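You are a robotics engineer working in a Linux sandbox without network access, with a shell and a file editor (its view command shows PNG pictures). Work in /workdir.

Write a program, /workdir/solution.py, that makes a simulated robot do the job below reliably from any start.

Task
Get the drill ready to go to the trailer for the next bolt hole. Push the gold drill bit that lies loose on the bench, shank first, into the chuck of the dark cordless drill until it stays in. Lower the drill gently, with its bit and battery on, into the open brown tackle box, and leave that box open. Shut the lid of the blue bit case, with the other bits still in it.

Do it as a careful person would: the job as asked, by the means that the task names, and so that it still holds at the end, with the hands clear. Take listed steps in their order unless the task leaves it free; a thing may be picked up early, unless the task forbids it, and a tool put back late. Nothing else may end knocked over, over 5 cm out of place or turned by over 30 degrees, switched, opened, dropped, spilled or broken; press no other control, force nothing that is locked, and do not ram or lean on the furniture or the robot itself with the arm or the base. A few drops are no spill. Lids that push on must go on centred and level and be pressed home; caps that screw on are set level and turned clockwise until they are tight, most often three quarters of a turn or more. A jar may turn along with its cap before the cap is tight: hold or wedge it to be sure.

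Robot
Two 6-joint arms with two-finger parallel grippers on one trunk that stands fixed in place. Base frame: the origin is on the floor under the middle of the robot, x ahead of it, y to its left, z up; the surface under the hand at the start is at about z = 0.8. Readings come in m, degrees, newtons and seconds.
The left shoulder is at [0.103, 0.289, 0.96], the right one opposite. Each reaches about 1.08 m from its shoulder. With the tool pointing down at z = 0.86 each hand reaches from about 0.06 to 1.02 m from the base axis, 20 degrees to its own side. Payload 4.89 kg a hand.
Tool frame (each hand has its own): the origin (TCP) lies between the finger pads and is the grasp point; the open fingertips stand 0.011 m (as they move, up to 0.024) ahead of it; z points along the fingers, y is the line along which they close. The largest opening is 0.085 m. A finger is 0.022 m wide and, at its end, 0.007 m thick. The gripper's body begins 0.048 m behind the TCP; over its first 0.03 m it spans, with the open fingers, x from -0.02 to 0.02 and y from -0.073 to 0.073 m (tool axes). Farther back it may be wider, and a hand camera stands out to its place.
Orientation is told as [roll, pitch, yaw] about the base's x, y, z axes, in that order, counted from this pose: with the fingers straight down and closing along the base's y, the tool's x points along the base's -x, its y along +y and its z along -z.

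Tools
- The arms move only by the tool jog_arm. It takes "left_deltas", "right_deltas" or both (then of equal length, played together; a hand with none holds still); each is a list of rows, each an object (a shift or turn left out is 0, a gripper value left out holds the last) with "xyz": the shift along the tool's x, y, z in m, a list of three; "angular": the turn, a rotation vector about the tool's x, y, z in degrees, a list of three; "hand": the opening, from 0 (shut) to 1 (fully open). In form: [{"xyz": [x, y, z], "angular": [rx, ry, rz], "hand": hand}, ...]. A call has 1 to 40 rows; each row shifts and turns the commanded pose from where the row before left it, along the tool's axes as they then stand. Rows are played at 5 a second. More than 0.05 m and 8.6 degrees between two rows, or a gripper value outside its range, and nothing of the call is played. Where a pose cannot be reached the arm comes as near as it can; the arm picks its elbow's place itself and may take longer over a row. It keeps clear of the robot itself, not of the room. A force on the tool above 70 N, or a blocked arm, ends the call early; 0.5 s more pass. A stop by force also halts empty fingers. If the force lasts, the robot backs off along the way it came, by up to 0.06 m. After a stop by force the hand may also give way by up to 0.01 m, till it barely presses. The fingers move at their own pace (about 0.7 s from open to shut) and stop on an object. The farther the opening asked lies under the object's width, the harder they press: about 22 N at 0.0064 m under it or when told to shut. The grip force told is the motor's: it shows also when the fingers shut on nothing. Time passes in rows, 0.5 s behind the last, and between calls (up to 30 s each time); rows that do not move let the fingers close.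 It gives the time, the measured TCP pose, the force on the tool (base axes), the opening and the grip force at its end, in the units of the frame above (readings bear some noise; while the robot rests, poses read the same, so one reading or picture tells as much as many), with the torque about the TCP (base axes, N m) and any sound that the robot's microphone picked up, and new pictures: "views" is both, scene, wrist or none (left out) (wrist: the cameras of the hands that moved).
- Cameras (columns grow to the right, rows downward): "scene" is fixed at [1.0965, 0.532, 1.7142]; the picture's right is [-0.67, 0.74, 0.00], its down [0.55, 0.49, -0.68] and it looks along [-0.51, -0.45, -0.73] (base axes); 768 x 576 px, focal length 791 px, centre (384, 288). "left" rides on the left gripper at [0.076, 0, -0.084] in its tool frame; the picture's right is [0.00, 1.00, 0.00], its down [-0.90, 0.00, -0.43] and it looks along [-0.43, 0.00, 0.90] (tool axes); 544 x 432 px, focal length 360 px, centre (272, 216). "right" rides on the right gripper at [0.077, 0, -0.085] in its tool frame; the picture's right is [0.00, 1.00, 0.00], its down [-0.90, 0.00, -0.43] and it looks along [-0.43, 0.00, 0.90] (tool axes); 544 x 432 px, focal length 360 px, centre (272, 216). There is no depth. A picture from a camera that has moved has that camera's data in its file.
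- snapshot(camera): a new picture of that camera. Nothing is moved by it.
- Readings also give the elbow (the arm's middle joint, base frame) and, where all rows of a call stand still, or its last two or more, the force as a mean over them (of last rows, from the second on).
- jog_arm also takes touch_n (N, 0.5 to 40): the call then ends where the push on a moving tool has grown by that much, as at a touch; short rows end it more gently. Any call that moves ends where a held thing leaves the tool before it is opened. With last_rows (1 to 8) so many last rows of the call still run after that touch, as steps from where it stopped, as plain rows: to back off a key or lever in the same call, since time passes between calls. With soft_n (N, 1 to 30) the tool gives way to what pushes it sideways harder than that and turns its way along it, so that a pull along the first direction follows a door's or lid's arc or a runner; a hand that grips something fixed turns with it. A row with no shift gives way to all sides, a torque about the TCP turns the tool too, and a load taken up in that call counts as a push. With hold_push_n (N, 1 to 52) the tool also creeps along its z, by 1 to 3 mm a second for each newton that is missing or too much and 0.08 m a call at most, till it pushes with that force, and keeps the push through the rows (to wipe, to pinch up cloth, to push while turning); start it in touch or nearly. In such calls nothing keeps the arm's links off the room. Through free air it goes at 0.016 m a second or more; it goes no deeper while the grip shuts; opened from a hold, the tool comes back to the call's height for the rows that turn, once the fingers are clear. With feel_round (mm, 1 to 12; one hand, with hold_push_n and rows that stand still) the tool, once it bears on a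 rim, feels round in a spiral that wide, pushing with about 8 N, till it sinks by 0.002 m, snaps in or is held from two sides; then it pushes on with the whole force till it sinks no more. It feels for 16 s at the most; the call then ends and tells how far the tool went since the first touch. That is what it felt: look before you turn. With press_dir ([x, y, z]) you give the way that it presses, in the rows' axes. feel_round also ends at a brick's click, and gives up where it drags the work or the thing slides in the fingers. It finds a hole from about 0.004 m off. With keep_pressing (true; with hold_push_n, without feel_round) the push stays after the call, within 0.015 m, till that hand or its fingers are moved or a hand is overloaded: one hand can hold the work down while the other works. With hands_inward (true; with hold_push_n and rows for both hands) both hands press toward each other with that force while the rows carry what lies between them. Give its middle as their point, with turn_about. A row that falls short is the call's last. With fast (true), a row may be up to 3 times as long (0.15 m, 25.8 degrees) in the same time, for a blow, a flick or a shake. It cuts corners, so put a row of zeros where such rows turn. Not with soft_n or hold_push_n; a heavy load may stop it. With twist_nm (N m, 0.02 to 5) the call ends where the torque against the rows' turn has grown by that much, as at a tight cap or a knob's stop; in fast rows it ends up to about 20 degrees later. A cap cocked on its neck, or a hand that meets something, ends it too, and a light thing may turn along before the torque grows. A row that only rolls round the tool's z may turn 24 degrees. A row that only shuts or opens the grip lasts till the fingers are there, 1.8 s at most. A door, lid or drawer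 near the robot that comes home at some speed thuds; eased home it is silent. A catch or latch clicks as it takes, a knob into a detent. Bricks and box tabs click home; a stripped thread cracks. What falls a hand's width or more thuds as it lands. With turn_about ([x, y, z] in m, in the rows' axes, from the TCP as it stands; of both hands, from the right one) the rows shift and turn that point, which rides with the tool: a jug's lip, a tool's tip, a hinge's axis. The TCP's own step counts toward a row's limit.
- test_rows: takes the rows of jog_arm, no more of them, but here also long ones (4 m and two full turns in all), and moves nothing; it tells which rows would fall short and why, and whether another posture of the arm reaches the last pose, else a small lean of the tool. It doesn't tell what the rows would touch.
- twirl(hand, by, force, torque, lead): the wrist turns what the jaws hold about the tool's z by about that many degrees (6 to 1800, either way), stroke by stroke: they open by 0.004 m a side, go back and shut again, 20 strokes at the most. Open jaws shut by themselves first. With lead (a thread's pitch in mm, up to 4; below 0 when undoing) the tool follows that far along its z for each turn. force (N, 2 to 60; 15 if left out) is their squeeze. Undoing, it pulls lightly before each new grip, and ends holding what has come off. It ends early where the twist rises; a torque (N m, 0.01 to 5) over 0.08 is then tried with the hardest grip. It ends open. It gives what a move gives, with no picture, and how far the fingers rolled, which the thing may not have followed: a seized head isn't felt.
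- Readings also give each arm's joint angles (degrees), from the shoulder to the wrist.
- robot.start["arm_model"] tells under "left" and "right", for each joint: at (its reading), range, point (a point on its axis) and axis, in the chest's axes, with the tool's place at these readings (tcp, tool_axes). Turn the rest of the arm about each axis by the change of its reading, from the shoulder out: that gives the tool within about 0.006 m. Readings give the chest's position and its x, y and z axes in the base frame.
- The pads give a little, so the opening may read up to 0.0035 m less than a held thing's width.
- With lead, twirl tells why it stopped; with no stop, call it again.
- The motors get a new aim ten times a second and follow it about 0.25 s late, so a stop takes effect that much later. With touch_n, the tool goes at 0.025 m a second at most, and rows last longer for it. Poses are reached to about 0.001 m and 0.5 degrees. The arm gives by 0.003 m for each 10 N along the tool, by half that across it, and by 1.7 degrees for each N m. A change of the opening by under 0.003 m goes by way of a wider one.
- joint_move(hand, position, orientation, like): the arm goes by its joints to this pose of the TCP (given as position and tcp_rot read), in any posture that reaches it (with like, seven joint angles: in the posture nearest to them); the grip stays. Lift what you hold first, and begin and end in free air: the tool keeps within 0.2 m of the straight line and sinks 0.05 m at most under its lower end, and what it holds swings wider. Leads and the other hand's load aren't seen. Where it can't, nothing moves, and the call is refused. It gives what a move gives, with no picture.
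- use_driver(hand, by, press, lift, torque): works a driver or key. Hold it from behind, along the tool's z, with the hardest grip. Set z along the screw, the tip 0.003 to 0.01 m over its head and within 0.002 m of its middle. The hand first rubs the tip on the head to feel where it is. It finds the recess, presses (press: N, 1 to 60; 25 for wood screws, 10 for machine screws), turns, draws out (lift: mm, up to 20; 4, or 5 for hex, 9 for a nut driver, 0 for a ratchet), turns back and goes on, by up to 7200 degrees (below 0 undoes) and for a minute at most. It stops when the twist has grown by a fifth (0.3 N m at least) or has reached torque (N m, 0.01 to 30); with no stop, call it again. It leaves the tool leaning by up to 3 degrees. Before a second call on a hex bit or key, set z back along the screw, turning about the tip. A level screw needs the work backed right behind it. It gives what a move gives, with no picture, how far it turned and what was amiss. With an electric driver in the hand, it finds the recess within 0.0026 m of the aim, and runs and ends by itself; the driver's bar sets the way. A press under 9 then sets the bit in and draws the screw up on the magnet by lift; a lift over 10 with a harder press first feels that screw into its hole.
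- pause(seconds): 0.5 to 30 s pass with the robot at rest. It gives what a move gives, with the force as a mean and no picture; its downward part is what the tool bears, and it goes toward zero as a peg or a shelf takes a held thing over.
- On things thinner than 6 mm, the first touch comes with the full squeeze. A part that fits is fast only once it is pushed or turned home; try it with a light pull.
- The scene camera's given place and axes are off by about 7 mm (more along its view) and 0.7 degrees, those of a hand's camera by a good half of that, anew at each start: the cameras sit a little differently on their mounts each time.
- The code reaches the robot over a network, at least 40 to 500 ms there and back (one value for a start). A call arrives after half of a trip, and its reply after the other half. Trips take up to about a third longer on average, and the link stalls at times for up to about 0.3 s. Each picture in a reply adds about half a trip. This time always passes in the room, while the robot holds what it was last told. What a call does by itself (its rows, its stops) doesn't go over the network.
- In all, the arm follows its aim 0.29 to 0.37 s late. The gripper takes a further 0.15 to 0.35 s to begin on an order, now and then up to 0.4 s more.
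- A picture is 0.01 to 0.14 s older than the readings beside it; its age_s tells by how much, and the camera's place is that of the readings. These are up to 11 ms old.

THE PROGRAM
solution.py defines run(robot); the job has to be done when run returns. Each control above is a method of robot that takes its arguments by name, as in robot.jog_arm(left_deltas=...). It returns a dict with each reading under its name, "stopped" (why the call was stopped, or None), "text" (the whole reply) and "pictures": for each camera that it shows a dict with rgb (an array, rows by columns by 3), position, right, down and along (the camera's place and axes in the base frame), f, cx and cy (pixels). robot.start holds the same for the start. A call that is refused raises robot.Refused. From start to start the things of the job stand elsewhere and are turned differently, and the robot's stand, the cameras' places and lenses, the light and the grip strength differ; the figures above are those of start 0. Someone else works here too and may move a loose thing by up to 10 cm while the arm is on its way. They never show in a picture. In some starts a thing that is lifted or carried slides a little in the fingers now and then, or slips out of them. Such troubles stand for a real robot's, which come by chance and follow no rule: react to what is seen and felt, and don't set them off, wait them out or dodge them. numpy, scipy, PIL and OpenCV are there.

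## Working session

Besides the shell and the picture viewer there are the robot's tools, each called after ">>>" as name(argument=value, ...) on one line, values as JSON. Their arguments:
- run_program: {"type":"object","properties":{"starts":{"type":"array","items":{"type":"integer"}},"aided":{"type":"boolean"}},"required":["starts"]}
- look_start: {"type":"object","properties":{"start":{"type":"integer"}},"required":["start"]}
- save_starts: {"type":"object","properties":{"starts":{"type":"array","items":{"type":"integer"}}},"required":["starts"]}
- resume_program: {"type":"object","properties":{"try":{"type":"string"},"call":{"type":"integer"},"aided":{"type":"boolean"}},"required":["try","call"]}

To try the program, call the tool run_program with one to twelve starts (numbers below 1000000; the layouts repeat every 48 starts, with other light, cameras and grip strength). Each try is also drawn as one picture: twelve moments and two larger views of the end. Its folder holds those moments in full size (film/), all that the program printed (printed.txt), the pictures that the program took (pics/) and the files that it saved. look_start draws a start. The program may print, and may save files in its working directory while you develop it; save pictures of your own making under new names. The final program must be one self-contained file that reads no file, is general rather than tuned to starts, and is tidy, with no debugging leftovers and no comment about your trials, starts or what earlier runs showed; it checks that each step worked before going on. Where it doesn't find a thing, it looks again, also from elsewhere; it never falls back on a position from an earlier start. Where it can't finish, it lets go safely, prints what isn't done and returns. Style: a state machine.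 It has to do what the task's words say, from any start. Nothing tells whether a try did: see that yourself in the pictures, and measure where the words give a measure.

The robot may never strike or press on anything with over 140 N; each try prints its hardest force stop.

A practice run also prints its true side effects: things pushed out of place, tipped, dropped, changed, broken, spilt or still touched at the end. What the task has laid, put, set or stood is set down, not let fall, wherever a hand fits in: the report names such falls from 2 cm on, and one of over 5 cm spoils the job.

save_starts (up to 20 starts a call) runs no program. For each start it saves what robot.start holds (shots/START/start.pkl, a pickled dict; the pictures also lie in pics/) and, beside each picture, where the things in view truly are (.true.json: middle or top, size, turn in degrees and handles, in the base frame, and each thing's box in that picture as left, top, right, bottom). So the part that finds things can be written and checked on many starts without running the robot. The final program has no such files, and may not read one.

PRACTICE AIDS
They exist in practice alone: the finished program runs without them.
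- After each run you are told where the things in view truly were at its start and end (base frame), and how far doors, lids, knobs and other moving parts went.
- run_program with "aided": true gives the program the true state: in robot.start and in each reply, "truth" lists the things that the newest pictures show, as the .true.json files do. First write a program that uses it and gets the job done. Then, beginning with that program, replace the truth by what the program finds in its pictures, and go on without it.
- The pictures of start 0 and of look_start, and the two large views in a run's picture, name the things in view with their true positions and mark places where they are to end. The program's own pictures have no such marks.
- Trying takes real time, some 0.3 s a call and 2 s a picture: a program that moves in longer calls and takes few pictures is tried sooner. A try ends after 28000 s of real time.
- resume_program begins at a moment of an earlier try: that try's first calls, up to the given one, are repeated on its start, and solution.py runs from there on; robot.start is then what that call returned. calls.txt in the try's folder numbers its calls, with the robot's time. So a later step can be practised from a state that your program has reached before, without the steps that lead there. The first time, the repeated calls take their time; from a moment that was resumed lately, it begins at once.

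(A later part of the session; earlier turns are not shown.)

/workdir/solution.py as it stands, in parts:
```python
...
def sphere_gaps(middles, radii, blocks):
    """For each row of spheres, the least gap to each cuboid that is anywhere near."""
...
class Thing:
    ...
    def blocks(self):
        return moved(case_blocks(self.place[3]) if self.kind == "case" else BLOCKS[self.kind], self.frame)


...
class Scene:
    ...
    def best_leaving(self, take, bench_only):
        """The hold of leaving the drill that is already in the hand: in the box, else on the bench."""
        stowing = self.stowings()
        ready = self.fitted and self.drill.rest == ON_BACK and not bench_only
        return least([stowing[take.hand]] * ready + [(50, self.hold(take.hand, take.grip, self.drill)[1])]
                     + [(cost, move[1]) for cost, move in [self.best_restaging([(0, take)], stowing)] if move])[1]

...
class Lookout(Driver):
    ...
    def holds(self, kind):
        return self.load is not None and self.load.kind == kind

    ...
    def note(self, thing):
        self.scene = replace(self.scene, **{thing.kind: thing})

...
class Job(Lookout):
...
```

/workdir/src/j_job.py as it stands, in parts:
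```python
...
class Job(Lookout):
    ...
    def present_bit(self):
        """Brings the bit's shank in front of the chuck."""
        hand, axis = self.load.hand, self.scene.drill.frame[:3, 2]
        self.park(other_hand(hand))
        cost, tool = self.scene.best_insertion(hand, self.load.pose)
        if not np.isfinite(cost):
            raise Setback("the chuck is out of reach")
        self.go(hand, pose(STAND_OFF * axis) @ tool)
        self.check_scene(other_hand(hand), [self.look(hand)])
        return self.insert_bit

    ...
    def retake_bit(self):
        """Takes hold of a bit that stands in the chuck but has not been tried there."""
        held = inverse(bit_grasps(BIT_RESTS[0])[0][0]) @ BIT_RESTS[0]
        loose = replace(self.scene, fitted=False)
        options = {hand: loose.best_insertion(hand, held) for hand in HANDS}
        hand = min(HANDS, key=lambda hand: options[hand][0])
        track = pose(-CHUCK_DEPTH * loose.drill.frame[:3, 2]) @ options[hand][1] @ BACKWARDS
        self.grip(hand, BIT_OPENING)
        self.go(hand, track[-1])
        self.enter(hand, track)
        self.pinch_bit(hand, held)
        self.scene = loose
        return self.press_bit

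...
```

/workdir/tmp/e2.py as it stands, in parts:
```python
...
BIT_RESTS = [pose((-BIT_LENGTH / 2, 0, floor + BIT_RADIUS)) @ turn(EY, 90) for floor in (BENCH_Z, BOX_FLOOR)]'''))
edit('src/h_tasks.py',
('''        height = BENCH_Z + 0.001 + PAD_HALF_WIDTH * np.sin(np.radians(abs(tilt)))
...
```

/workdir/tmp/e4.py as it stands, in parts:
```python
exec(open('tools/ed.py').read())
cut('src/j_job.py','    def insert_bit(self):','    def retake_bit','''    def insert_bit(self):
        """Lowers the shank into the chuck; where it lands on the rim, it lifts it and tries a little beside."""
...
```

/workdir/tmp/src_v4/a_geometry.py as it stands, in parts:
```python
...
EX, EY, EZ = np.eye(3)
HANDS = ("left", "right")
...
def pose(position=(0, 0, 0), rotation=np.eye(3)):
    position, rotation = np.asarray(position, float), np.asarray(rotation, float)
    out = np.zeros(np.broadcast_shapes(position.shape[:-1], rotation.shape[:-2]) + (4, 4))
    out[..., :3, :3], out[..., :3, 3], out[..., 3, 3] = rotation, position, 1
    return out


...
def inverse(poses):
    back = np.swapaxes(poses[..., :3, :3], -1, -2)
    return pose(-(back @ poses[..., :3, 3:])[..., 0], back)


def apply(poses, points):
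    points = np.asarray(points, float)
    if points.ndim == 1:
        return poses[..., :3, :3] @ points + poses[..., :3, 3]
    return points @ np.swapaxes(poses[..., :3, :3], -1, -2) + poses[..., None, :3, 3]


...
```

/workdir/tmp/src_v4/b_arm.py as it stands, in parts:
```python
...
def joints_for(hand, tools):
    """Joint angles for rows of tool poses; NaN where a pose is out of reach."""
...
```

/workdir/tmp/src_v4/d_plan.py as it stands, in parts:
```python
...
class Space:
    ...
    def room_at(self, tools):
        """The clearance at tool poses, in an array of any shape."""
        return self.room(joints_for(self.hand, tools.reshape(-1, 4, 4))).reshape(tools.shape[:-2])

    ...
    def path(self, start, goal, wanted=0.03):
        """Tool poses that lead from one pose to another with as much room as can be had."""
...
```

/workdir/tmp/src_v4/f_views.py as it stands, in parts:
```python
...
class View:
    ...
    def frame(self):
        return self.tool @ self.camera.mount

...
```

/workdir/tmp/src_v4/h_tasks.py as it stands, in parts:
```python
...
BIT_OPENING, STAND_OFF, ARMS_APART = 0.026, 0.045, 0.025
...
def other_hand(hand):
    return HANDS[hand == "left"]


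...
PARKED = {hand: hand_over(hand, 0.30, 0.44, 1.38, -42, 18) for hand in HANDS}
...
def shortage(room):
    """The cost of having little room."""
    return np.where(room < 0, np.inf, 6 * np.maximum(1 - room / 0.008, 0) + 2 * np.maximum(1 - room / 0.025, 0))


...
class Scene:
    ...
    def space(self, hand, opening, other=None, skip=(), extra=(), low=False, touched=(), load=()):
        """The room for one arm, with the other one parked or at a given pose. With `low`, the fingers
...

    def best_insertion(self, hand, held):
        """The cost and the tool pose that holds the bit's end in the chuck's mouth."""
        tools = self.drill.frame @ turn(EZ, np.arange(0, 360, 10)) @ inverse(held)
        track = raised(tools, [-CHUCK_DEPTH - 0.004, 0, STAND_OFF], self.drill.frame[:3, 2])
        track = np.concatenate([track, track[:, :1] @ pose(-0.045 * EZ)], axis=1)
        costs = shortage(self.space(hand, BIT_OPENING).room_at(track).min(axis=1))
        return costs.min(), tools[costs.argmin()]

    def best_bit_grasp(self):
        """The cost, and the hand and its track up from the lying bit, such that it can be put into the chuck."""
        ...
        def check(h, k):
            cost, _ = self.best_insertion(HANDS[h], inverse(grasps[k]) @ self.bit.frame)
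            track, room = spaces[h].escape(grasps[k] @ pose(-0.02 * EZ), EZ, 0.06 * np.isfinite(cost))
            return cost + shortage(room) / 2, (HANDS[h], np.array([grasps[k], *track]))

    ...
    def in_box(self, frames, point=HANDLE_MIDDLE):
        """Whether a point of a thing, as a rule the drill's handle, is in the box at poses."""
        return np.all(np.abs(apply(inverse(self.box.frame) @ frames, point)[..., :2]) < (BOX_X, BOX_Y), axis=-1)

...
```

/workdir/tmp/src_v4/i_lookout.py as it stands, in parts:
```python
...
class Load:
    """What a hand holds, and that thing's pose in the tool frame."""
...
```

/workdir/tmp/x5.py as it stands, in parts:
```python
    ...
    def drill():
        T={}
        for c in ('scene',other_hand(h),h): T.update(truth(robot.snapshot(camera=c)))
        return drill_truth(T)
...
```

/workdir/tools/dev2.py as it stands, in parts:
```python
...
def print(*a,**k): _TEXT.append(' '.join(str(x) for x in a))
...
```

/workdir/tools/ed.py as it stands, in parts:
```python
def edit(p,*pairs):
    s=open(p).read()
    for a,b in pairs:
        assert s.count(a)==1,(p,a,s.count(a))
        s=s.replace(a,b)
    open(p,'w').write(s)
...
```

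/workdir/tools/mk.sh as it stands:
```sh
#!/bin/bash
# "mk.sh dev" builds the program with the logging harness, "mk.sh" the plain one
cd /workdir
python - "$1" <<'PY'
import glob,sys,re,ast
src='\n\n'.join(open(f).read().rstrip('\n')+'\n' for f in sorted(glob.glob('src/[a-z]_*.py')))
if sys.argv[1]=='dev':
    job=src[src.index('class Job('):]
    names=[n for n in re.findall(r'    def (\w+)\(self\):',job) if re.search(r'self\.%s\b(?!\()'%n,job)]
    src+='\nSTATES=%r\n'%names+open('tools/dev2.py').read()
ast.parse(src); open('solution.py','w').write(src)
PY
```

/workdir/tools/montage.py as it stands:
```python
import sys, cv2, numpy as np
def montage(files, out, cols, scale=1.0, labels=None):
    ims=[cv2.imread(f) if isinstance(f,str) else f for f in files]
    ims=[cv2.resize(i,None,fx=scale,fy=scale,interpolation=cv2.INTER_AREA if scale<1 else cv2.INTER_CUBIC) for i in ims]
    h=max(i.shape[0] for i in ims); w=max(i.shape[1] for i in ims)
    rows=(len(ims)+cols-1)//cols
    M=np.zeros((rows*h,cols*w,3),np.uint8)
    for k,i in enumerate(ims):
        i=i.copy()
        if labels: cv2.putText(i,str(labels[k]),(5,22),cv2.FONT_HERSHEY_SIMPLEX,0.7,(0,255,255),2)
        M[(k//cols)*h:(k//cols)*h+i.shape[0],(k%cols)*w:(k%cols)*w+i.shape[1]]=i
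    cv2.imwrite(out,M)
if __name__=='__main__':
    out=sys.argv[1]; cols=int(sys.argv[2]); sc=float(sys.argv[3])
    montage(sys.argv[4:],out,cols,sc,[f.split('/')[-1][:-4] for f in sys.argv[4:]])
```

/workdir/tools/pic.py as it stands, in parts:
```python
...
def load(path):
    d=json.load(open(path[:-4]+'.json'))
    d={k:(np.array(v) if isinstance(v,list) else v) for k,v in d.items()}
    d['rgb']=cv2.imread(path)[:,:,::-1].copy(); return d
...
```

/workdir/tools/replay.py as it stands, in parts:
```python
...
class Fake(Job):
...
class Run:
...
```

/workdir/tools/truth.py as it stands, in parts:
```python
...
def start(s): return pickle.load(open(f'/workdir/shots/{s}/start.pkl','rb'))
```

```bash
cd /workdir && grep -l "no longer where" runs/0[2-3]*/log.txt; for d in runs/0[23]*/; do [ -f $d/log.txt ] && echo -n "$d " && awk '/survey/{c++} c==1 && /box \[/{print; exit}' $d/log.txt | sed 's/  */ /g' | cut -c1-170; done | awk 'NF>3' | tail -56
```

```text
runs/021_start6/log.txt
runs/021_start0/  box [3.16 0.34] 0.2 | case [-1.36 -0.83] lid 112.6/112.0 | drill0 [ 1. 1.3 -0.5] [-0. -0.1 -0.1] | bit [ 1.29 -2.24 -0.5 ] | sup 0.67 0.86 0.96 0.84 0.99 cpu 26
runs/021_start1/  box [-0.74 -1.48] -0.2 | case [-2.55 -0.13] lid 112.9/112.0 | drill0 [-1.4 2.3 -0.8] [-0.1 0.1 0.3] | bit [-0.66 -1.49 -0.5 ] | sup 0.58 0.87 0.94 0.84 0.99 cpu 25
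runs/021_start25/  box [ 0.84 -1.61] 0.2 | case [-1.41 -0.48] lid 112.9/111.9 | bit [ 0.7 -1.77 -0.5 ] | sup 0.60 0.77 0.96 0.85 1.00 cpu 26
runs/021_start28/  box [1.04 3.29] 0.6 | case [-0.48 1.52] lid 112.5/111.9 | sup 0.70 0.82 0.96 0.85 1.00 cpu 26
runs/021_start3/  box [-1.22 1.4 ] 0.5 | case [-2.05 -0.2 ] lid 112.6/112.0 | sup 0.65 0.84 0.99 0.84 1.00 cpu 25
runs/021_start33/  box [-0.04 -0.15] 0.3 | case [-3.09 0.22] lid 112.3/112.0 | drill1 [0. 0.8 1. ] [ 0.6 -0. 0.1] | bit [ 0.88 0.7 -0.5 ] | sup 0.61 0.66 0.93 0.87 1.00 cpu 30
runs/021_start5/  box [-1.46 1. ] 0.2 | case [-1.66 -0.23] lid 112.6/112.0 | drill0 [ 0.7 2.8 -1. ] [ 0. 0.1 -0.1] | bit [ 1.44 -1.79 -0.5 ] | sup 0.63 0.78 0.94 0.83 0.92 cpu 25
runs/021_start6/  box [-1.46 2.32] 0.3 | case [-2.6 0.65] lid 112.7/112.0 | drill0 [-0.2 3.4 -1.2] [-0.1 0.1 -0.2] | bit [-0.62 -0.75 -0.5 ] | sup 0.65 0.89 0.95 0.89 0.98 cpu 26
runs/024_start25/  box [ 1.05 -1.54] 0.0 | case [-1.74 -0.46] lid 112.8/111.9 | bit [ 0.23 -1.45 -0.5 ] | sup 0.61 0.76 0.95 0.85 1.00 cpu 26
runs/024_start28/  box [1.02 3.35] 0.7 | case [-0.56 1.45] lid 112.4/111.9 | sup 0.57 0.81 0.95 0.85 1.00 cpu 24
runs/024_start30/  box [-1.86 -0.94] 0.3 | case [-3.1 -0.12] lid 112.3/112.0 | drill1 [0.1 2.5 1.7] [-0.2 0. 0.1] | bit [ 0.02 -2.45 -0.5 ] | sup 0.59 0.92 0.97 0.80 1.00 cpu 26
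runs/024_start33/  box [ 0.09 -0.24] 0.3 | case [-3.36 0.2 ] lid 112.3/112.0 | drill1 [0.1 1. 0.8] [ 0.6 -0. 0.1] | bit [ 0.33 0.76 -0.5 ] | sup 0.59 0.67 0.94 0.86 1.00 cpu 29
runs/024_start7/  box [1.08 2.28] 0.2 | case [-1.76 1.82] lid 112.1/112.0 | drill0 [-1.2 3.2 -1.1] [0.3 0.1 0.2] | bit [ 0.74 -0.71 -0.5 ] | sup 0.61 0.89 0.95 0.86 1.00 cpu 26
runs/024_start8/  box [1.88 2.28] 0.7 | case [-2.45 1.3 ] lid 112.5/112.0 | drill0 [-0.6 1.5 -0.5] [ 0.1 0. -0.1] | bit [ 0.05 -0.04 -0.5 ] | sup 0.60 0.89 0.94 0.82 1.00 cpu 25
runs/030_start10/  box [-0.77 1.21] 0.5 | case [-3.22 0.78] lid 112.6/112.0 | drill0 [-0.5 2.4 -0.8] [ 0.3 -0.1 -0.3] | bit [-1.04 -0.69 -0.5 ] | sup 0.61 0.80 0.95 0.90 1.00 cpu 25
runs/030_start11/  box [0.32 2.29] 0.2 | case [-2.04 0.48] lid 112.8/112.0 | drill0 [ 0.6 1. -0.3] [ 0.2 -0.2 0.1] | bit [ 0.44 -1.36 -0.5 ] | sup 0.60 0.77 0.97 0.79 1.00 cpu 25
runs/030_start12/  box [-1.41 1.72] 0.5 | case [-2.19 1.78] lid 112.8/112.0 | drill0 [ 0.8 1.6 -0.5] [0.2 0.2 0.2] | bit [ 0.08 -0.98 -0.5 ] | sup 0.59 0.86 0.94 0.84 0.99 cpu 24
runs/030_start13/  box [-2.15 1.74] 0.4 | case [-2.11 -0.09] lid 112.8/111.9 | drill0 [-1.3 0.4 -0.1] [0.4 0.2 0.9] | bit [ 0.13 -1.49 -0.5 ] | sup 0.62 0.93 0.97 0.86 1.00 cpu 25
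runs/030_start14/  box [1.25 0.27] 0.6 | case [-3.43 -0.1 ] lid 112.2/112.0 | drill0 [-0.6 2.8 -1. ] [-0.1 0.1 -0. ] | bit [ 1.47 -1.61 -0.5 ] | sup 0.59 0.83 0.97 0.87 0.99 cpu 25
runs/030_start17/  box [-0.18 1.58] 0.1 | case [-63.57 45.09] lid -3.7/112.0 | bit [ 0.11 0.56 -0.5 ] | sup 0.29 0.65 0.25 0.17 0.55 cpu 0
runs/030_start30/  box [-1.54 -1.28] 0.4 | case [-3.3 -0.13] lid 112.2/112.0 | drill1 [0.2 2.7 1.9] [-0.3 0. 0.1] | bit [-0.72 -2.28 -0.5 ] | sup 0.58 0.89 0.95 0.79 1.00 cpu 25
runs/030_start9/  box [-0.55 1.79] -0.4 | case [-0.26 0.77] lid 112.8/112.0 | drill0 [ 0.7 3.4 -1.2] [ 0.3 -0.2 0.1] | sup 0.66 0.79 0.95 0.84 0.99 cpu 25
runs/032_start15/  box [-3.51 2.46] 0.6 | case [-4.05 1.68] lid 112.6/112.0 | drill0 [-1.1 0.6 -0.2] [0.3 0. 0.1] | bit [-2.57 0.1 -0.5 ] | sup 0.60 0.71 0.93 0.82 1.00 cpu 26
runs/032_start16/  box [1.77 0.78] 0.7 | case [-3.51 -0.86] lid 112.0/112.0 | drill0 [-0.2 1.3 -0.4] [ 0.2 -0.1 0.2] | bit [ 0.44 -1.08 -0.5 ] | sup 0.65 0.94 0.94 0.85 0.97 cpu 25
runs/032_start17/  box [-0.07 2.22] 0.3 | case [-3.91 1.06] lid 112.0/112.0 | bit [ 0.25 0.49 -0.5 ] | sup 0.59 0.87 0.95 0.88 1.00 cpu 26
runs/032_start18/  box [2.41 1.05] 0.8 | case [-2.2 -0.66] lid 112.1/112.0 | drill0 [ 0.2 2.1 -0.7] [ 0.1 -0.1 0.1] | bit [ 1.73 -0.58 -0.5 ] | sup 0.66 0.83 0.92 0.83 0.99 cpu 26
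runs/032_start19/  box [1.47 0.56] 0.1 | case [-1.94 0.22] lid 112.5/112.0 | drill0 [ 0.4 0.8 -0.3] [ 0.3 -0.2 0. ] | bit [ 1.04 -0.99 -0.5 ] | sup 0.57 0.87 0.95 0.83 1.00 cpu 26
runs/032_start20/  box [1.65 2.73] 0.1 | case [-1.05 0.96] lid 112.6/112.0 | sup 0.63 0.91 0.95 0.87 1.00 cpu 27
runs/032_start21/  box [1.56 1.21] 0.7 | case [-1.07 0.66] lid 112.5/112.0 | drill0 [-0.2 2.2 -0.7] [ 0.4 -0. 0.3] | bit [ 1.15 0.05 -0.5 ] | sup 0.64 0.89 0.95 0.90 1.00 cpu 25
runs/032_start22/  box [1.32 0.97] 0.5 | case [-2.48 2.35] lid 112.2/112.0 | drill0 [ 0.6 2.6 -0.9] [-0. 0. 0.4] | bit [ 0.43 0.89 -0.5 ] | sup 0.64 0.83 0.96 0.83 1.00 cpu 27
runs/032_start23/  box [ 1.65 -0.68] -0.0 | case [-1.7 1.08] lid 112.6/112.0 | drill0 [-0.1 2.2 -0.8] [-0.1 0. 0.3] | bit [ 1.88 -1.23 -0.5 ] | sup 0.62 0.89 0.95 0.89 1.00 cpu 26
runs/032_start24/  box [-1.42 1.63] -0.0 | case [-4.11 0.04] lid 112.3/112.0 | drill0 [ 0.6 3.3 -1.1] [ 0.3 -0.2 -0.1] | bit [-1.38 -0.76 -0.5 ] | sup 0.65 0.80 0.88 0.84 1.00 cpu 26
runs/037_start23/  box [ 1.38 -0.73] 0.1 | case [-1.65 1.05] lid 112.7/112.0 | drill0 [-0. 1.9 -0.6] [-0.1 0. 0.3] | bit [ 1.82 -1.2 -0.5 ] | sup 0.62 0.89 0.95 0.90 1.00 cpu 21
runs/037_start26/  box [-1.07 2.15] 0.0 | case [-1.9 0.44] lid 112.6/112.0 | bit [-0.06 -0.68 -0.5 ] | sup 0.70 0.87 0.91 0.82 1.00 cpu 20
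runs/037_start27/  box [-0.5 1.33] 0.4 | case [-2.06 -1.42] lid 112.7/112.0 | drill0 [-0.3 2.4 -0.8] [0.4 0.1 0.1] | bit [ 0.32 -0.64 -0.5 ] | sup 0.69 0.88 0.92 0.88 1.00 cpu 20
runs/037_start29/  box [-0.46 2.04] -0.1 | case [-1.11 0.4 ] lid 112.6/112.0 | drill0 [-0.6 2.2 -0.7] [ 0.1 -0. 0.2] | bit [ 0.81 -0.19 -0.5 ] | sup 0.61 0.90 0.95 0.87 0.99 cpu 22
runs/037_start31/  box [ 0.95 -0.32] 1.1 | case [-2.89 0.8 ] lid 111.9/112.0 | drill0 [ 0.2 3. -1. ] [ 0.4 -0.2 -0.1] | bit [ 0.44 -0.38 -0.5 ] | sup 0.63 0.89 0.94 0.84 1.00 cpu 23
runs/037_start32/  box [-1.82 -0.39] -0.3 | case [-2.95 0.85] lid 112.5/112.0 | drill0 [ 1.3 1.2 -0.4] [ 0.5 -0.1 0.1] | sup 0.70 0.81 0.92 0.89 1.00 cpu 24
runs/037_start34/  box [ 1.13 -0.72] 0.0 | case [-3.04 1.14] lid 112.0/112.0 | drill0 [ 1.4 0.7 -0.2] [ 0.2 0.2 -0.1] | bit [ 1.01 1.2 -0.5 ] | sup 0.62 0.85 0.95 0.90 1.00 cpu 22
runs/037_start35/  box [-0.13 -2.18] 0.1 | case [-0.97 0.03] lid 112.6/112.0 | drill0 [-0.8 2.2 -0.7] [ 0.3 -0.2 0. ] | bit [ 1.89 -1.75 -0.5 ] | sup 0.62 0.81 0.96 0.89 1.00 cpu 22
runs/037_start36/  box [-0.51 -1.76] 0.2 | case [-2.51 -1.22] lid 112.8/112.0 | drill0 [ 1.9 2.5 -0.8] [0.4 0.1 0.1] | bit [-0.32 -2.39 -0.5 ] | sup 0.62 0.86 0.95 0.84 0.99 cpu 23
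runs/037_start37/  box [-1.19 -0.53] -0.3 | case [-2.17 2.35] lid 112.1/112.0 | drill0 [ 0.9 3.2 -1.1] [0.3 0.1 0.2] | bit [ 0.16 0.64 -0.5 ] | sup 0.62 0.80 0.96 0.88 1.00 cpu 22
runs/037_start38/  box [ 1.22 -0.96] 0.1 | case [-1.59 0.77] lid 112.2/112.0 | drill0 [-0.2 2.7 -0.9] [0.4 0.2 0.2] | bit [ 0.92 -0.66 -0.5 ] | sup 0.62 0.91 0.96 0.86 1.00 cpu 22
runs/037_start39/  box [ 1.93 -0.35] -0.3 | case [-2.31 -0.21] lid 112.6/112.0 | drill0 [ 0.3 1.2 -0.4] [0.4 0.1 0.3] | bit [ 0.4 -1.73 -0.5 ] | sup 0.64 0.80 0.95 0.85 1.00 cpu 20
```

```bash
cd /workdir && cat > tmp/d2.py <<'EOF'
exec(open('/workdir/tools/replay.py').read())
for d in sys.argv[1:]:
    R=Run(d.split('/')[1])
    for e in R.L:
        if e['kind']=='state' and e['name']=='present_bit':
            j=Fake(e); h=j.load.hand; j.tools[other_hand(h)]=PARKED[other_hand(h)]
            c,tool=j.scene.best_insertion(h,j.load.pose)
            p=j.space(h).path(j.tool(h),pose(STAND_OFF*j.scene.drill.frame[:3,2])@tool)
            if p is None: print(d,'no path'); continue
            c=apply(inverse(j.scene.wood.frame)@p@j.load.pose,0.058*EZ)
            inbox=j.scene.in_box(p@j.load.pose,0.058*EZ)
            incase=np.abs(apply(inverse(j.scene.case.frame)@p@j.load.pose,0.058*EZ)[:,:2]-(0.07,0)).max(1)<0.1
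            print(d,h,len(p),'x %.2f..%.2f y %.2f..%.2f zmax %.2f'%(c[:,0].min(),c[:,0].max(),c[:,1].min(),c[:,1].max(),c[:,2].max()),'off %.2f'%np.mean((c[:,0]<0.02)|(c[:,1]>0)),'box %.2f case %.2f'%(inbox.mean(),incase.mean()),'len %.2f'%np.linalg.norm(np.diff(c,axis=0),axis=1).sum())
EOF
python tmp/d2.py runs/03[027]*/ 2>&1 | tail -50
```

```text
runs/030_start10/ right 51 x 0.07..0.22 y -0.25..-0.23 zmax 1.07 off 0.00 box 0.00 case 0.00 len 0.26
runs/030_start11/ right 44 x 0.07..0.23 y -0.25..-0.20 zmax 1.07 off 0.00 box 0.00 case 0.00 len 0.29
runs/030_start12/ right 48 x 0.07..0.28 y -0.28..-0.23 zmax 1.07 off 0.00 box 0.00 case 0.00 len 0.32
runs/030_start13/ right 50 x 0.08..0.29 y -0.27..-0.24 zmax 1.07 off 0.00 box 0.00 case 0.00 len 0.35
runs/030_start14/ right 39 x 0.07..0.27 y -0.28..-0.22 zmax 1.07 off 0.00 box 0.00 case 0.00 len 0.30
runs/030_start30/ right 52 x 0.08..0.30 y -0.27..-0.24 zmax 1.08 off 0.00 box 0.00 case 0.00 len 0.34
runs/030_start9/ right 50 x 0.07..0.22 y -0.29..-0.26 zmax 1.07 off 0.00 box 0.00 case 0.00 len 0.28
runs/030_start9/ left 59 x 0.06..0.19 y -0.31..-0.24 zmax 1.08 off 0.00 box 0.00 case 0.00 len 0.34
runs/032_start15/ right 58 x 0.05..0.23 y -0.25..-0.16 zmax 1.07 off 0.00 box 0.00 case 0.00 len 0.37
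runs/032_start16/ right 52 x 0.07..0.18 y -0.26..-0.21 zmax 1.08 off 0.00 box 0.00 case 0.00 len 0.27
runs/032_start17/ right 43 x 0.07..0.19 y -0.26..-0.21 zmax 1.07 off 0.00 box 0.00 case 0.00 len 0.25
runs/032_start18/ right 40 x 0.07..0.20 y -0.25..-0.23 zmax 1.07 off 0.00 box 0.00 case 0.00 len 0.25
runs/032_start19/ right 54 x 0.03..0.28 y -0.28..-0.21 zmax 1.07 off 0.00 box 0.00 case 0.00 len 0.41
runs/032_start20/ right 38 x 0.07..0.17 y -0.25..-0.16 zmax 1.07 off 0.00 box 0.00 case 0.00 len 0.24
runs/032_start21/ right 49 x 0.08..0.26 y -0.39..-0.25 zmax 1.07 off 0.00 box 0.00 case 0.00 len 0.31
runs/032_start22/ right 74 x 0.06..0.24 y -0.25..-0.22 zmax 1.09 off 0.00 box 0.00 case 0.00 len 0.31
runs/032_start23/ right 50 x 0.08..0.24 y -0.32..-0.25 zmax 1.07 off 0.00 box 0.00 case 0.00 len 0.28
runs/032_start23/ left 92 x 0.14..0.24 y -0.32..-0.18 zmax 1.28 off 0.00 box 0.00 case 0.00 len 0.69
runs/032_start24/ right 49 x 0.07..0.26 y -0.25..-0.16 zmax 1.07 off 0.00 box 0.00 case 0.00 len 0.30
runs/037_start23/ right 49 x 0.08..0.24 y -0.32..-0.25 zmax 1.07 off 0.00 box 0.00 case 0.00 len 0.29
runs/037_start26/ left 153 x 0.01..0.29 y -0.27..-0.06 zmax 1.54 off 0.06 box 0.00 case 0.00 len 1.54
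runs/037_start27/ right 46 x 0.07..0.20 y -0.25..-0.23 zmax 1.07 off 0.00 box 0.00 case 0.00 len 0.26
runs/037_start29/ left 68 x 0.08..0.25 y -0.26..-0.08 zmax 1.07 off 0.00 box 0.00 case 0.00 len 0.33
runs/037_start29/ left 53 x 0.14..0.25 y -0.23..-0.08 zmax 1.07 off 0.00 box 0.00 case 0.00 len 0.27
runs/037_start31/ right 64 x 0.07..0.27 y -0.25..-0.22 zmax 1.07 off 0.00 box 0.00 case 0.00 len 0.29
runs/037_start32/ left 95 x 0.01..0.25 y -0.24..-0.15 zmax 1.12 off 0.05 box 0.00 case 0.00 len 0.52
runs/037_start34/ right 51 x 0.07..0.19 y -0.26..-0.22 zmax 1.07 off 0.00 box 0.00 case 0.00 len 0.24
runs/037_start34/ right 54 x 0.06..0.19 y -0.28..-0.22 zmax 1.16 off 0.00 box 0.00 case 0.00 len 0.47
runs/037_start35/ right 50 x 0.03..0.12 y -0.28..-0.15 zmax 1.07 off 0.00 box 0.00 case 0.00 len 0.32
runs/037_start36/ right 48 x 0.05..0.18 y -0.25..-0.20 zmax 1.07 off 0.00 box 0.00 case 0.00 len 0.27
runs/037_start37/ right 63 x 0.07..0.27 y -0.26..-0.22 zmax 1.07 off 0.00 box 0.00 case 0.00 len 0.28
runs/037_start38/ left 50 x 0.07..0.23 y -0.40..-0.26 zmax 1.07 off 0.00 box 0.00 case 0.00 len 0.30
runs/037_start38/ left 44 x 0.10..0.23 y -0.40..-0.30 zmax 1.07 off 0.00 box 0.00 case 0.00 len 0.26
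runs/037_start39/ right 48 x 0.07..0.18 y -0.28..-0.24 zmax 1.07 off 0.00 box 0.00 case 0.00 len 0.23
runs/037_start39/ right 34 x 0.11..0.27 y -0.33..-0.24 zmax 1.07 off 0.00 box 0.00 case 0.00 len 0.28
```

```bash
cd /workdir && python - <<'EOF'
import sys; sys.path.insert(0,'tools')
from ed import *
edit('src/h_tasks.py',
('''    def best_insertion(self, hand, held):
        """The cost and the tool pose that holds the bit's end in the chuck's mouth."""''',
'''    def best_insertion(self, hand, held, start):
        """The cost and the tool pose that holds the bit's end in the chuck's mouth, for a hand that comes from a pose."""'''),
('''        costs = shortage(self.space(hand, BIT_OPENING).room_at(track).min(axis=1))
''','''        travel = np.abs(joints_for(hand, tools) - joints_for(hand, start[None])).max(axis=1)
        costs = shortage(self.space(hand, BIT_OPENING).room_at(track).min(axis=1)) + np.nan_to_num(travel / 90) ** 2
'''),
("self.best_insertion(HANDS[h], inverse(grasps[k]) @ self.bit.frame)","self.best_insertion(HANDS[h], inverse(grasps[k]) @ self.bit.frame, grasps[k])"))
edit('src/j_job.py',
("self.scene.best_insertion(hand, self.load.pose)","self.scene.best_insertion(hand, self.load.pose, self.tool(hand))"),
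("loose.best_insertion(hand, held)","loose.best_insertion(hand, held, self.tool(hand))"))
s=open('tmp/d2.py').read()
s=s.replace("e['name']=='present_bit'","e['name']=='pick_bit'").replace("""j=Fake(e); h=j.load.hand; j.tools[other_hand(h)]=PARKED[other_hand(h)]
            c,tool=j.scene.best_insertion(h,j.load.pose)""","""j=Fake(e); old=j.bit_plan[0]; c0,(h,tr)=j.scene.best_bit_grasp(); j.tools={k:PARKED[k] for k in HANDS}; j.tools[h]=tr[-1]; j.openings[h]=0.009; j.load=Load(h,'bit',inverse(tr[0])@j.scene.bit.frame)
            c,tool=j.scene.best_insertion(h,j.load.pose,tr[-1]); print('%.1f %.1f'%(c0,c),old,np.round((joints_for(h,tool[None])-joints_for(h,tr[-1][None]))[0]),end=' ')""")
open('tmp/d2.py','w').write(s)
EOF
python tmp/d2.py runs/03[027]*/ 2>&1 | cut -c1-190| tail -50
```

```text
3.5 3.0 right [  14.   13.    3.   81.   24. -131.] runs/030_start10/ right 51 x 0.07..0.22 y -0.26..-0.23 zmax 1.07 off 0.00 box 0.00 case 0.00 len 0.26
1.9 1.7 right [-18.  12.   7.  82. -57. -60.] runs/030_start11/ right 45 x 0.07..0.23 y -0.26..-0.20 zmax 1.07 off 0.00 box 0.00 case 0.00 len 0.29
1.7 1.9 right [-15.  23.  -8.  87. -58. -74.] runs/030_start12/ right 56 x 0.08..0.30 y -0.29..-0.26 zmax 1.07 off 0.00 box 0.00 case 0.00 len 0.35
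2.6 1.9 right [-15.  23.  -8.  87. -58. -74.] runs/030_start12/ right 48 x 0.07..0.28 y -0.28..-0.23 zmax 1.07 off 0.00 box 0.00 case 0.00 len 0.32
1.9 2.0 right [-14.  22.  -7.  74. -66. -63.] runs/030_start13/ right 51 x 0.08..0.29 y -0.27..-0.24 zmax 1.07 off 0.00 box 0.00 case 0.00 len 0.35
1.5 1.4 right [-16.  27. -47. -63. -66.  30.] runs/030_start14/ right 40 x 0.07..0.27 y -0.28..-0.22 zmax 1.07 off 0.00 box 0.00 case 0.00 len 0.30
1.7 1.9 right [-11.  22.  -7.  87. -58. -78.] runs/030_start30/ right 52 x 0.07..0.30 y -0.27..-0.24 zmax 1.08 off 0.00 box 0.00 case 0.00 len 0.34
1.7 1.4 right [-27.   5.  11.  58. -71. -39.] runs/030_start9/ right 42 x 0.07..0.19 y -0.28..-0.21 zmax 1.07 off 0.00 box 0.00 case 0.00 len 0.29
5.1 4.6 left [-12.  13.   7.  76. -46. 170.] runs/030_start9/ right 53 x 0.06..0.21 y -0.33..-0.29 zmax 1.07 off 0.00 box 0.00 case 0.00 len 0.29
7.1 6.8 right [-17.  20.   2.  89. -77. -63.] runs/032_start15/ right 58 x 0.05..0.23 y -0.25..-0.16 zmax 1.07 off 0.00 box 0.00 case 0.00 len 0.37
2.3 1.1 right [-16.  20. -38. -72. -57.  40.] runs/032_start16/ right 43 x 0.07..0.18 y -0.26..-0.21 zmax 1.07 off 0.00 box 0.00 case 0.00 len 0.25
2.0 1.1 right [-16.  20. -39. -72. -57.  40.] runs/032_start17/ right 43 x 0.07..0.19 y -0.26..-0.21 zmax 1.07 off 0.00 box 0.00 case 0.00 len 0.25
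2.2 1.3 right [-21.   8.  12.  72. -68. -59.] runs/032_start18/ right 40 x 0.07..0.20 y -0.26..-0.24 zmax 1.07 off 0.00 box 0.00 case 0.00 len 0.25
1.8 1.4 right [-20.  18.  -4.  71. -63. -60.] runs/032_start19/ right 47 x 0.04..0.28 y -0.28..-0.21 zmax 1.07 off 0.00 box 0.00 case 0.00 len 0.36
6.1 2.7 right [  20.    7.    7.   74.   30. -128.] runs/032_start20/ right 37 x 0.07..0.17 y -0.25..-0.16 zmax 1.07 off 0.00 box 0.00 case 0.00 len 0.24
3.3 3.3 right [   7.   23.   -9.   86.   37. -130.] runs/032_start21/ right 55 x 0.08..0.27 y -0.39..-0.26 zmax 1.07 off 0.00 box 0.00 case 0.00 len 0.33
2.8 2.5 right [ -9.  43. -77. -98. -44.  51.] runs/032_start22/ right 73 x 0.06..0.24 y -0.25..-0.22 zmax 1.09 off 0.00 box 0.00 case 0.00 len 0.31
3.1 2.6 right [   7.   17.   -4.   81.   26. -130.] runs/032_start23/ right 50 x 0.07..0.24 y -0.32..-0.26 zmax 1.07 off 0.00 box 0.00 case 0.00 len 0.28
3.3 3.3 left [ 30.  -5.  28.  65.  64. -84.] runs/032_start23/ left 41 x 0.14..0.24 y -0.37..-0.32 zmax 1.07 off 0.00 box 0.00 case 0.00 len 0.26
2.6 2.0 right [-13.  31. -56. -78. -70.  59.] runs/032_start24/ right 49 x 0.07..0.26 y -0.25..-0.16 zmax 1.07 off 0.00 box 0.00 case 0.00 len 0.30
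3.1 2.6 right [   7.   17.   -4.   81.   26. -131.] runs/037_start23/ right 50 x 0.07..0.24 y -0.32..-0.26 zmax 1.07 off 0.00 box 0.00 case 0.00 len 0.28
7.4 1.0 left [ 63. -13.  10. -65.  60.  29.] runs/037_start26/ left 66 x 0.07..0.26 y -0.26..-0.11 zmax 1.07 off 0.00 box 0.00 case 0.00 len 0.32
2.4 1.8 right [-18.   7.  15.  85. -56. -60.] runs/037_start27/ right 46 x 0.07..0.20 y -0.26..-0.23 zmax 1.07 off 0.00 box 0.00 case 0.00 len 0.26
7.3 1.1 left [ 51.  -1.  -1. -70.  42.  22.] runs/037_start29/ left 55 x 0.07..0.25 y -0.26..-0.08 zmax 1.07 off 0.00 box 0.00 case 0.00 len 0.33
12.6 5.8 left [  45.  -23.   15.  -46.   50. -214.] runs/037_start29/ left 49 x 0.14..0.25 y -0.23..-0.08 zmax 1.07 off 0.00 box 0.00 case 0.00 len 0.28
1.4 1.1 right [-12.  31. -54. -75. -59.  36.] runs/037_start31/ right 49 x 0.07..0.27 y -0.26..-0.21 zmax 1.07 off 0.00 box 0.00 case 0.00 len 0.29
17.2 3.6 left [  29.   48.  -77. -136.   28.    4.] runs/037_start32/ left 95 x 0.01..0.25 y -0.24..-0.15 zmax 1.12 off 0.05 box 0.00 case 0.00 len 0.52
2.1 1.1 right [-16.  20. -38. -72. -57.  40.] runs/037_start34/ right 42 x 0.07..0.19 y -0.26..-0.21 zmax 1.07 off 0.00 box 0.00 case 0.00 len 0.25
3.8 0.5 right [-18.  14. -35. -65. -61.  24.] runs/037_start34/ right 54 x 0.06..0.19 y -0.29..-0.22 zmax 1.16 off 0.00 box 0.00 case 0.00 len 0.47
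3.2 2.1 right [-14.   2.  28.  83. -62. -85.] runs/037_start35/ right 44 x 0.07..0.16 y -0.26..-0.16 zmax 1.07 off 0.00 box 0.00 case 0.00 len 0.27
3.1 2.1 right [-13.   2.  28.  84. -62. -84.] runs/037_start35/ right 45 x 0.07..0.16 y -0.26..-0.16 zmax 1.07 off 0.00 box 0.00 case 0.00 len 0.27
2.2 1.0 right [-18.  17. -32. -65. -60.  41.] runs/037_start36/ right 39 x 0.07..0.18 y -0.26..-0.21 zmax 1.07 off 0.00 box 0.00 case 0.00 len 0.24
1.5 1.2 right [-12.  31. -54. -75. -59.  36.] runs/037_start37/ right 49 x 0.07..0.27 y -0.26..-0.21 zmax 1.07 off 0.00 box 0.00 case 0.00 len 0.29
6.3 1.1 left [ 29.  26. -51. -72.  63.  41.] runs/037_start38/ left 48 x 0.07..0.23 y -0.40..-0.26 zmax 1.07 off 0.00 box 0.00 case 0.00 len 0.29
6.0 0.9 left [ 28.  18. -42. -64.  61.  21.] runs/037_start38/ left 45 x 0.10..0.23 y -0.40..-0.30 zmax 1.07 off 0.00 box 0.00 case 0.00 len 0.25
1.3 1.1 right [-21.  20. -38. -72. -57.  45.] runs/037_start39/ right 41 x 0.07..0.18 y -0.28..-0.23 zmax 1.07 off 0.00 box 0.00 case 0.00 len 0.24
1.5 1.4 right [-22.  22. -40. -60. -66.  28.] runs/037_start39/ right 34 x 0.11..0.27 y -0.33..-0.24 zmax 1.07 off 0.00 box 0.00 case 0.00 len 0.28
```

```bash
cd /workdir && cat > tools/dev3.py <<'EOF'

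# ---- faked moves: the belief about a thing is shifted, as if the thing had been moved after it was seen ----
_TODO={'loose':['drill','bit'],'fitted':['drill'],'stowed':['case'],'carry':['box']}
def _fake(s,kind):
    rnd=np.random.default_rng(int(abs(s.robot.start['left_position'][0])*1e4)+s.robot.n)
    S=s.scene; t=getattr(S,kind)
    if t is None: return
    for _ in range(200):
        a=rnd.uniform(0,2*np.pi); r=rnd.uniform(0.03,0.10); p=list(t.place); p[0]+=r*np.cos(a); p[1]+=r*np.sin(a); p[2]+=rnd.uniform(-20,20)*(kind in('bit','drill'))
        n=replace(t,place=tuple(p)); pts=np.vstack(n.hulls)
        others=S.wood.blocks[1:]+[b for k in ('box','case','drill','bit') if k!=kind and getattr(S,k) is not None and not s.holds(k) and not (k=='drill' and s.stowed) for b in getattr(S,k).blocks]
        w=apply(inverse(S.wood.frame),pts[pts[:,2]<0.83])
        if sphere_gaps(pts[None],np.zeros(len(pts)),others).min()>0.015 and w[:,0].min()>0.01 and not (kind!='box' and S.in_box(n.frame,(0,0,0))):
            s.note(n); print('   FAKE',kind,np.subtract(p,t.place)*([1000,1000,1,1][:len(p)])); return
    print('   FAKE none for',kind)
_decide=Job.decide
def _decide_faked(s):
    q=_TODO['stowed' if s.stowed else 'fitted' if s.scene.fitted else 'loose']
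    if q and s.load is None: _fake(s,q.pop(0))
    return _decide(s)
Job.decide=_decide_faked
_carry=Job.carry_drill
def _carry_faked(s):
    if s.scene.fitted and _TODO['carry']:
        _fake(s,_TODO['carry'].pop()); s.leave=s.scene.best_leaving(s.take,False)
    return _carry(s)
Job.carry_drill=_carry_faked
EOF
tools/mk.sh dev && cat tools/dev3.py >> solution.py && python -c "import ast;ast.parse(open('solution.py').read())"
```

```text
(no output)
```

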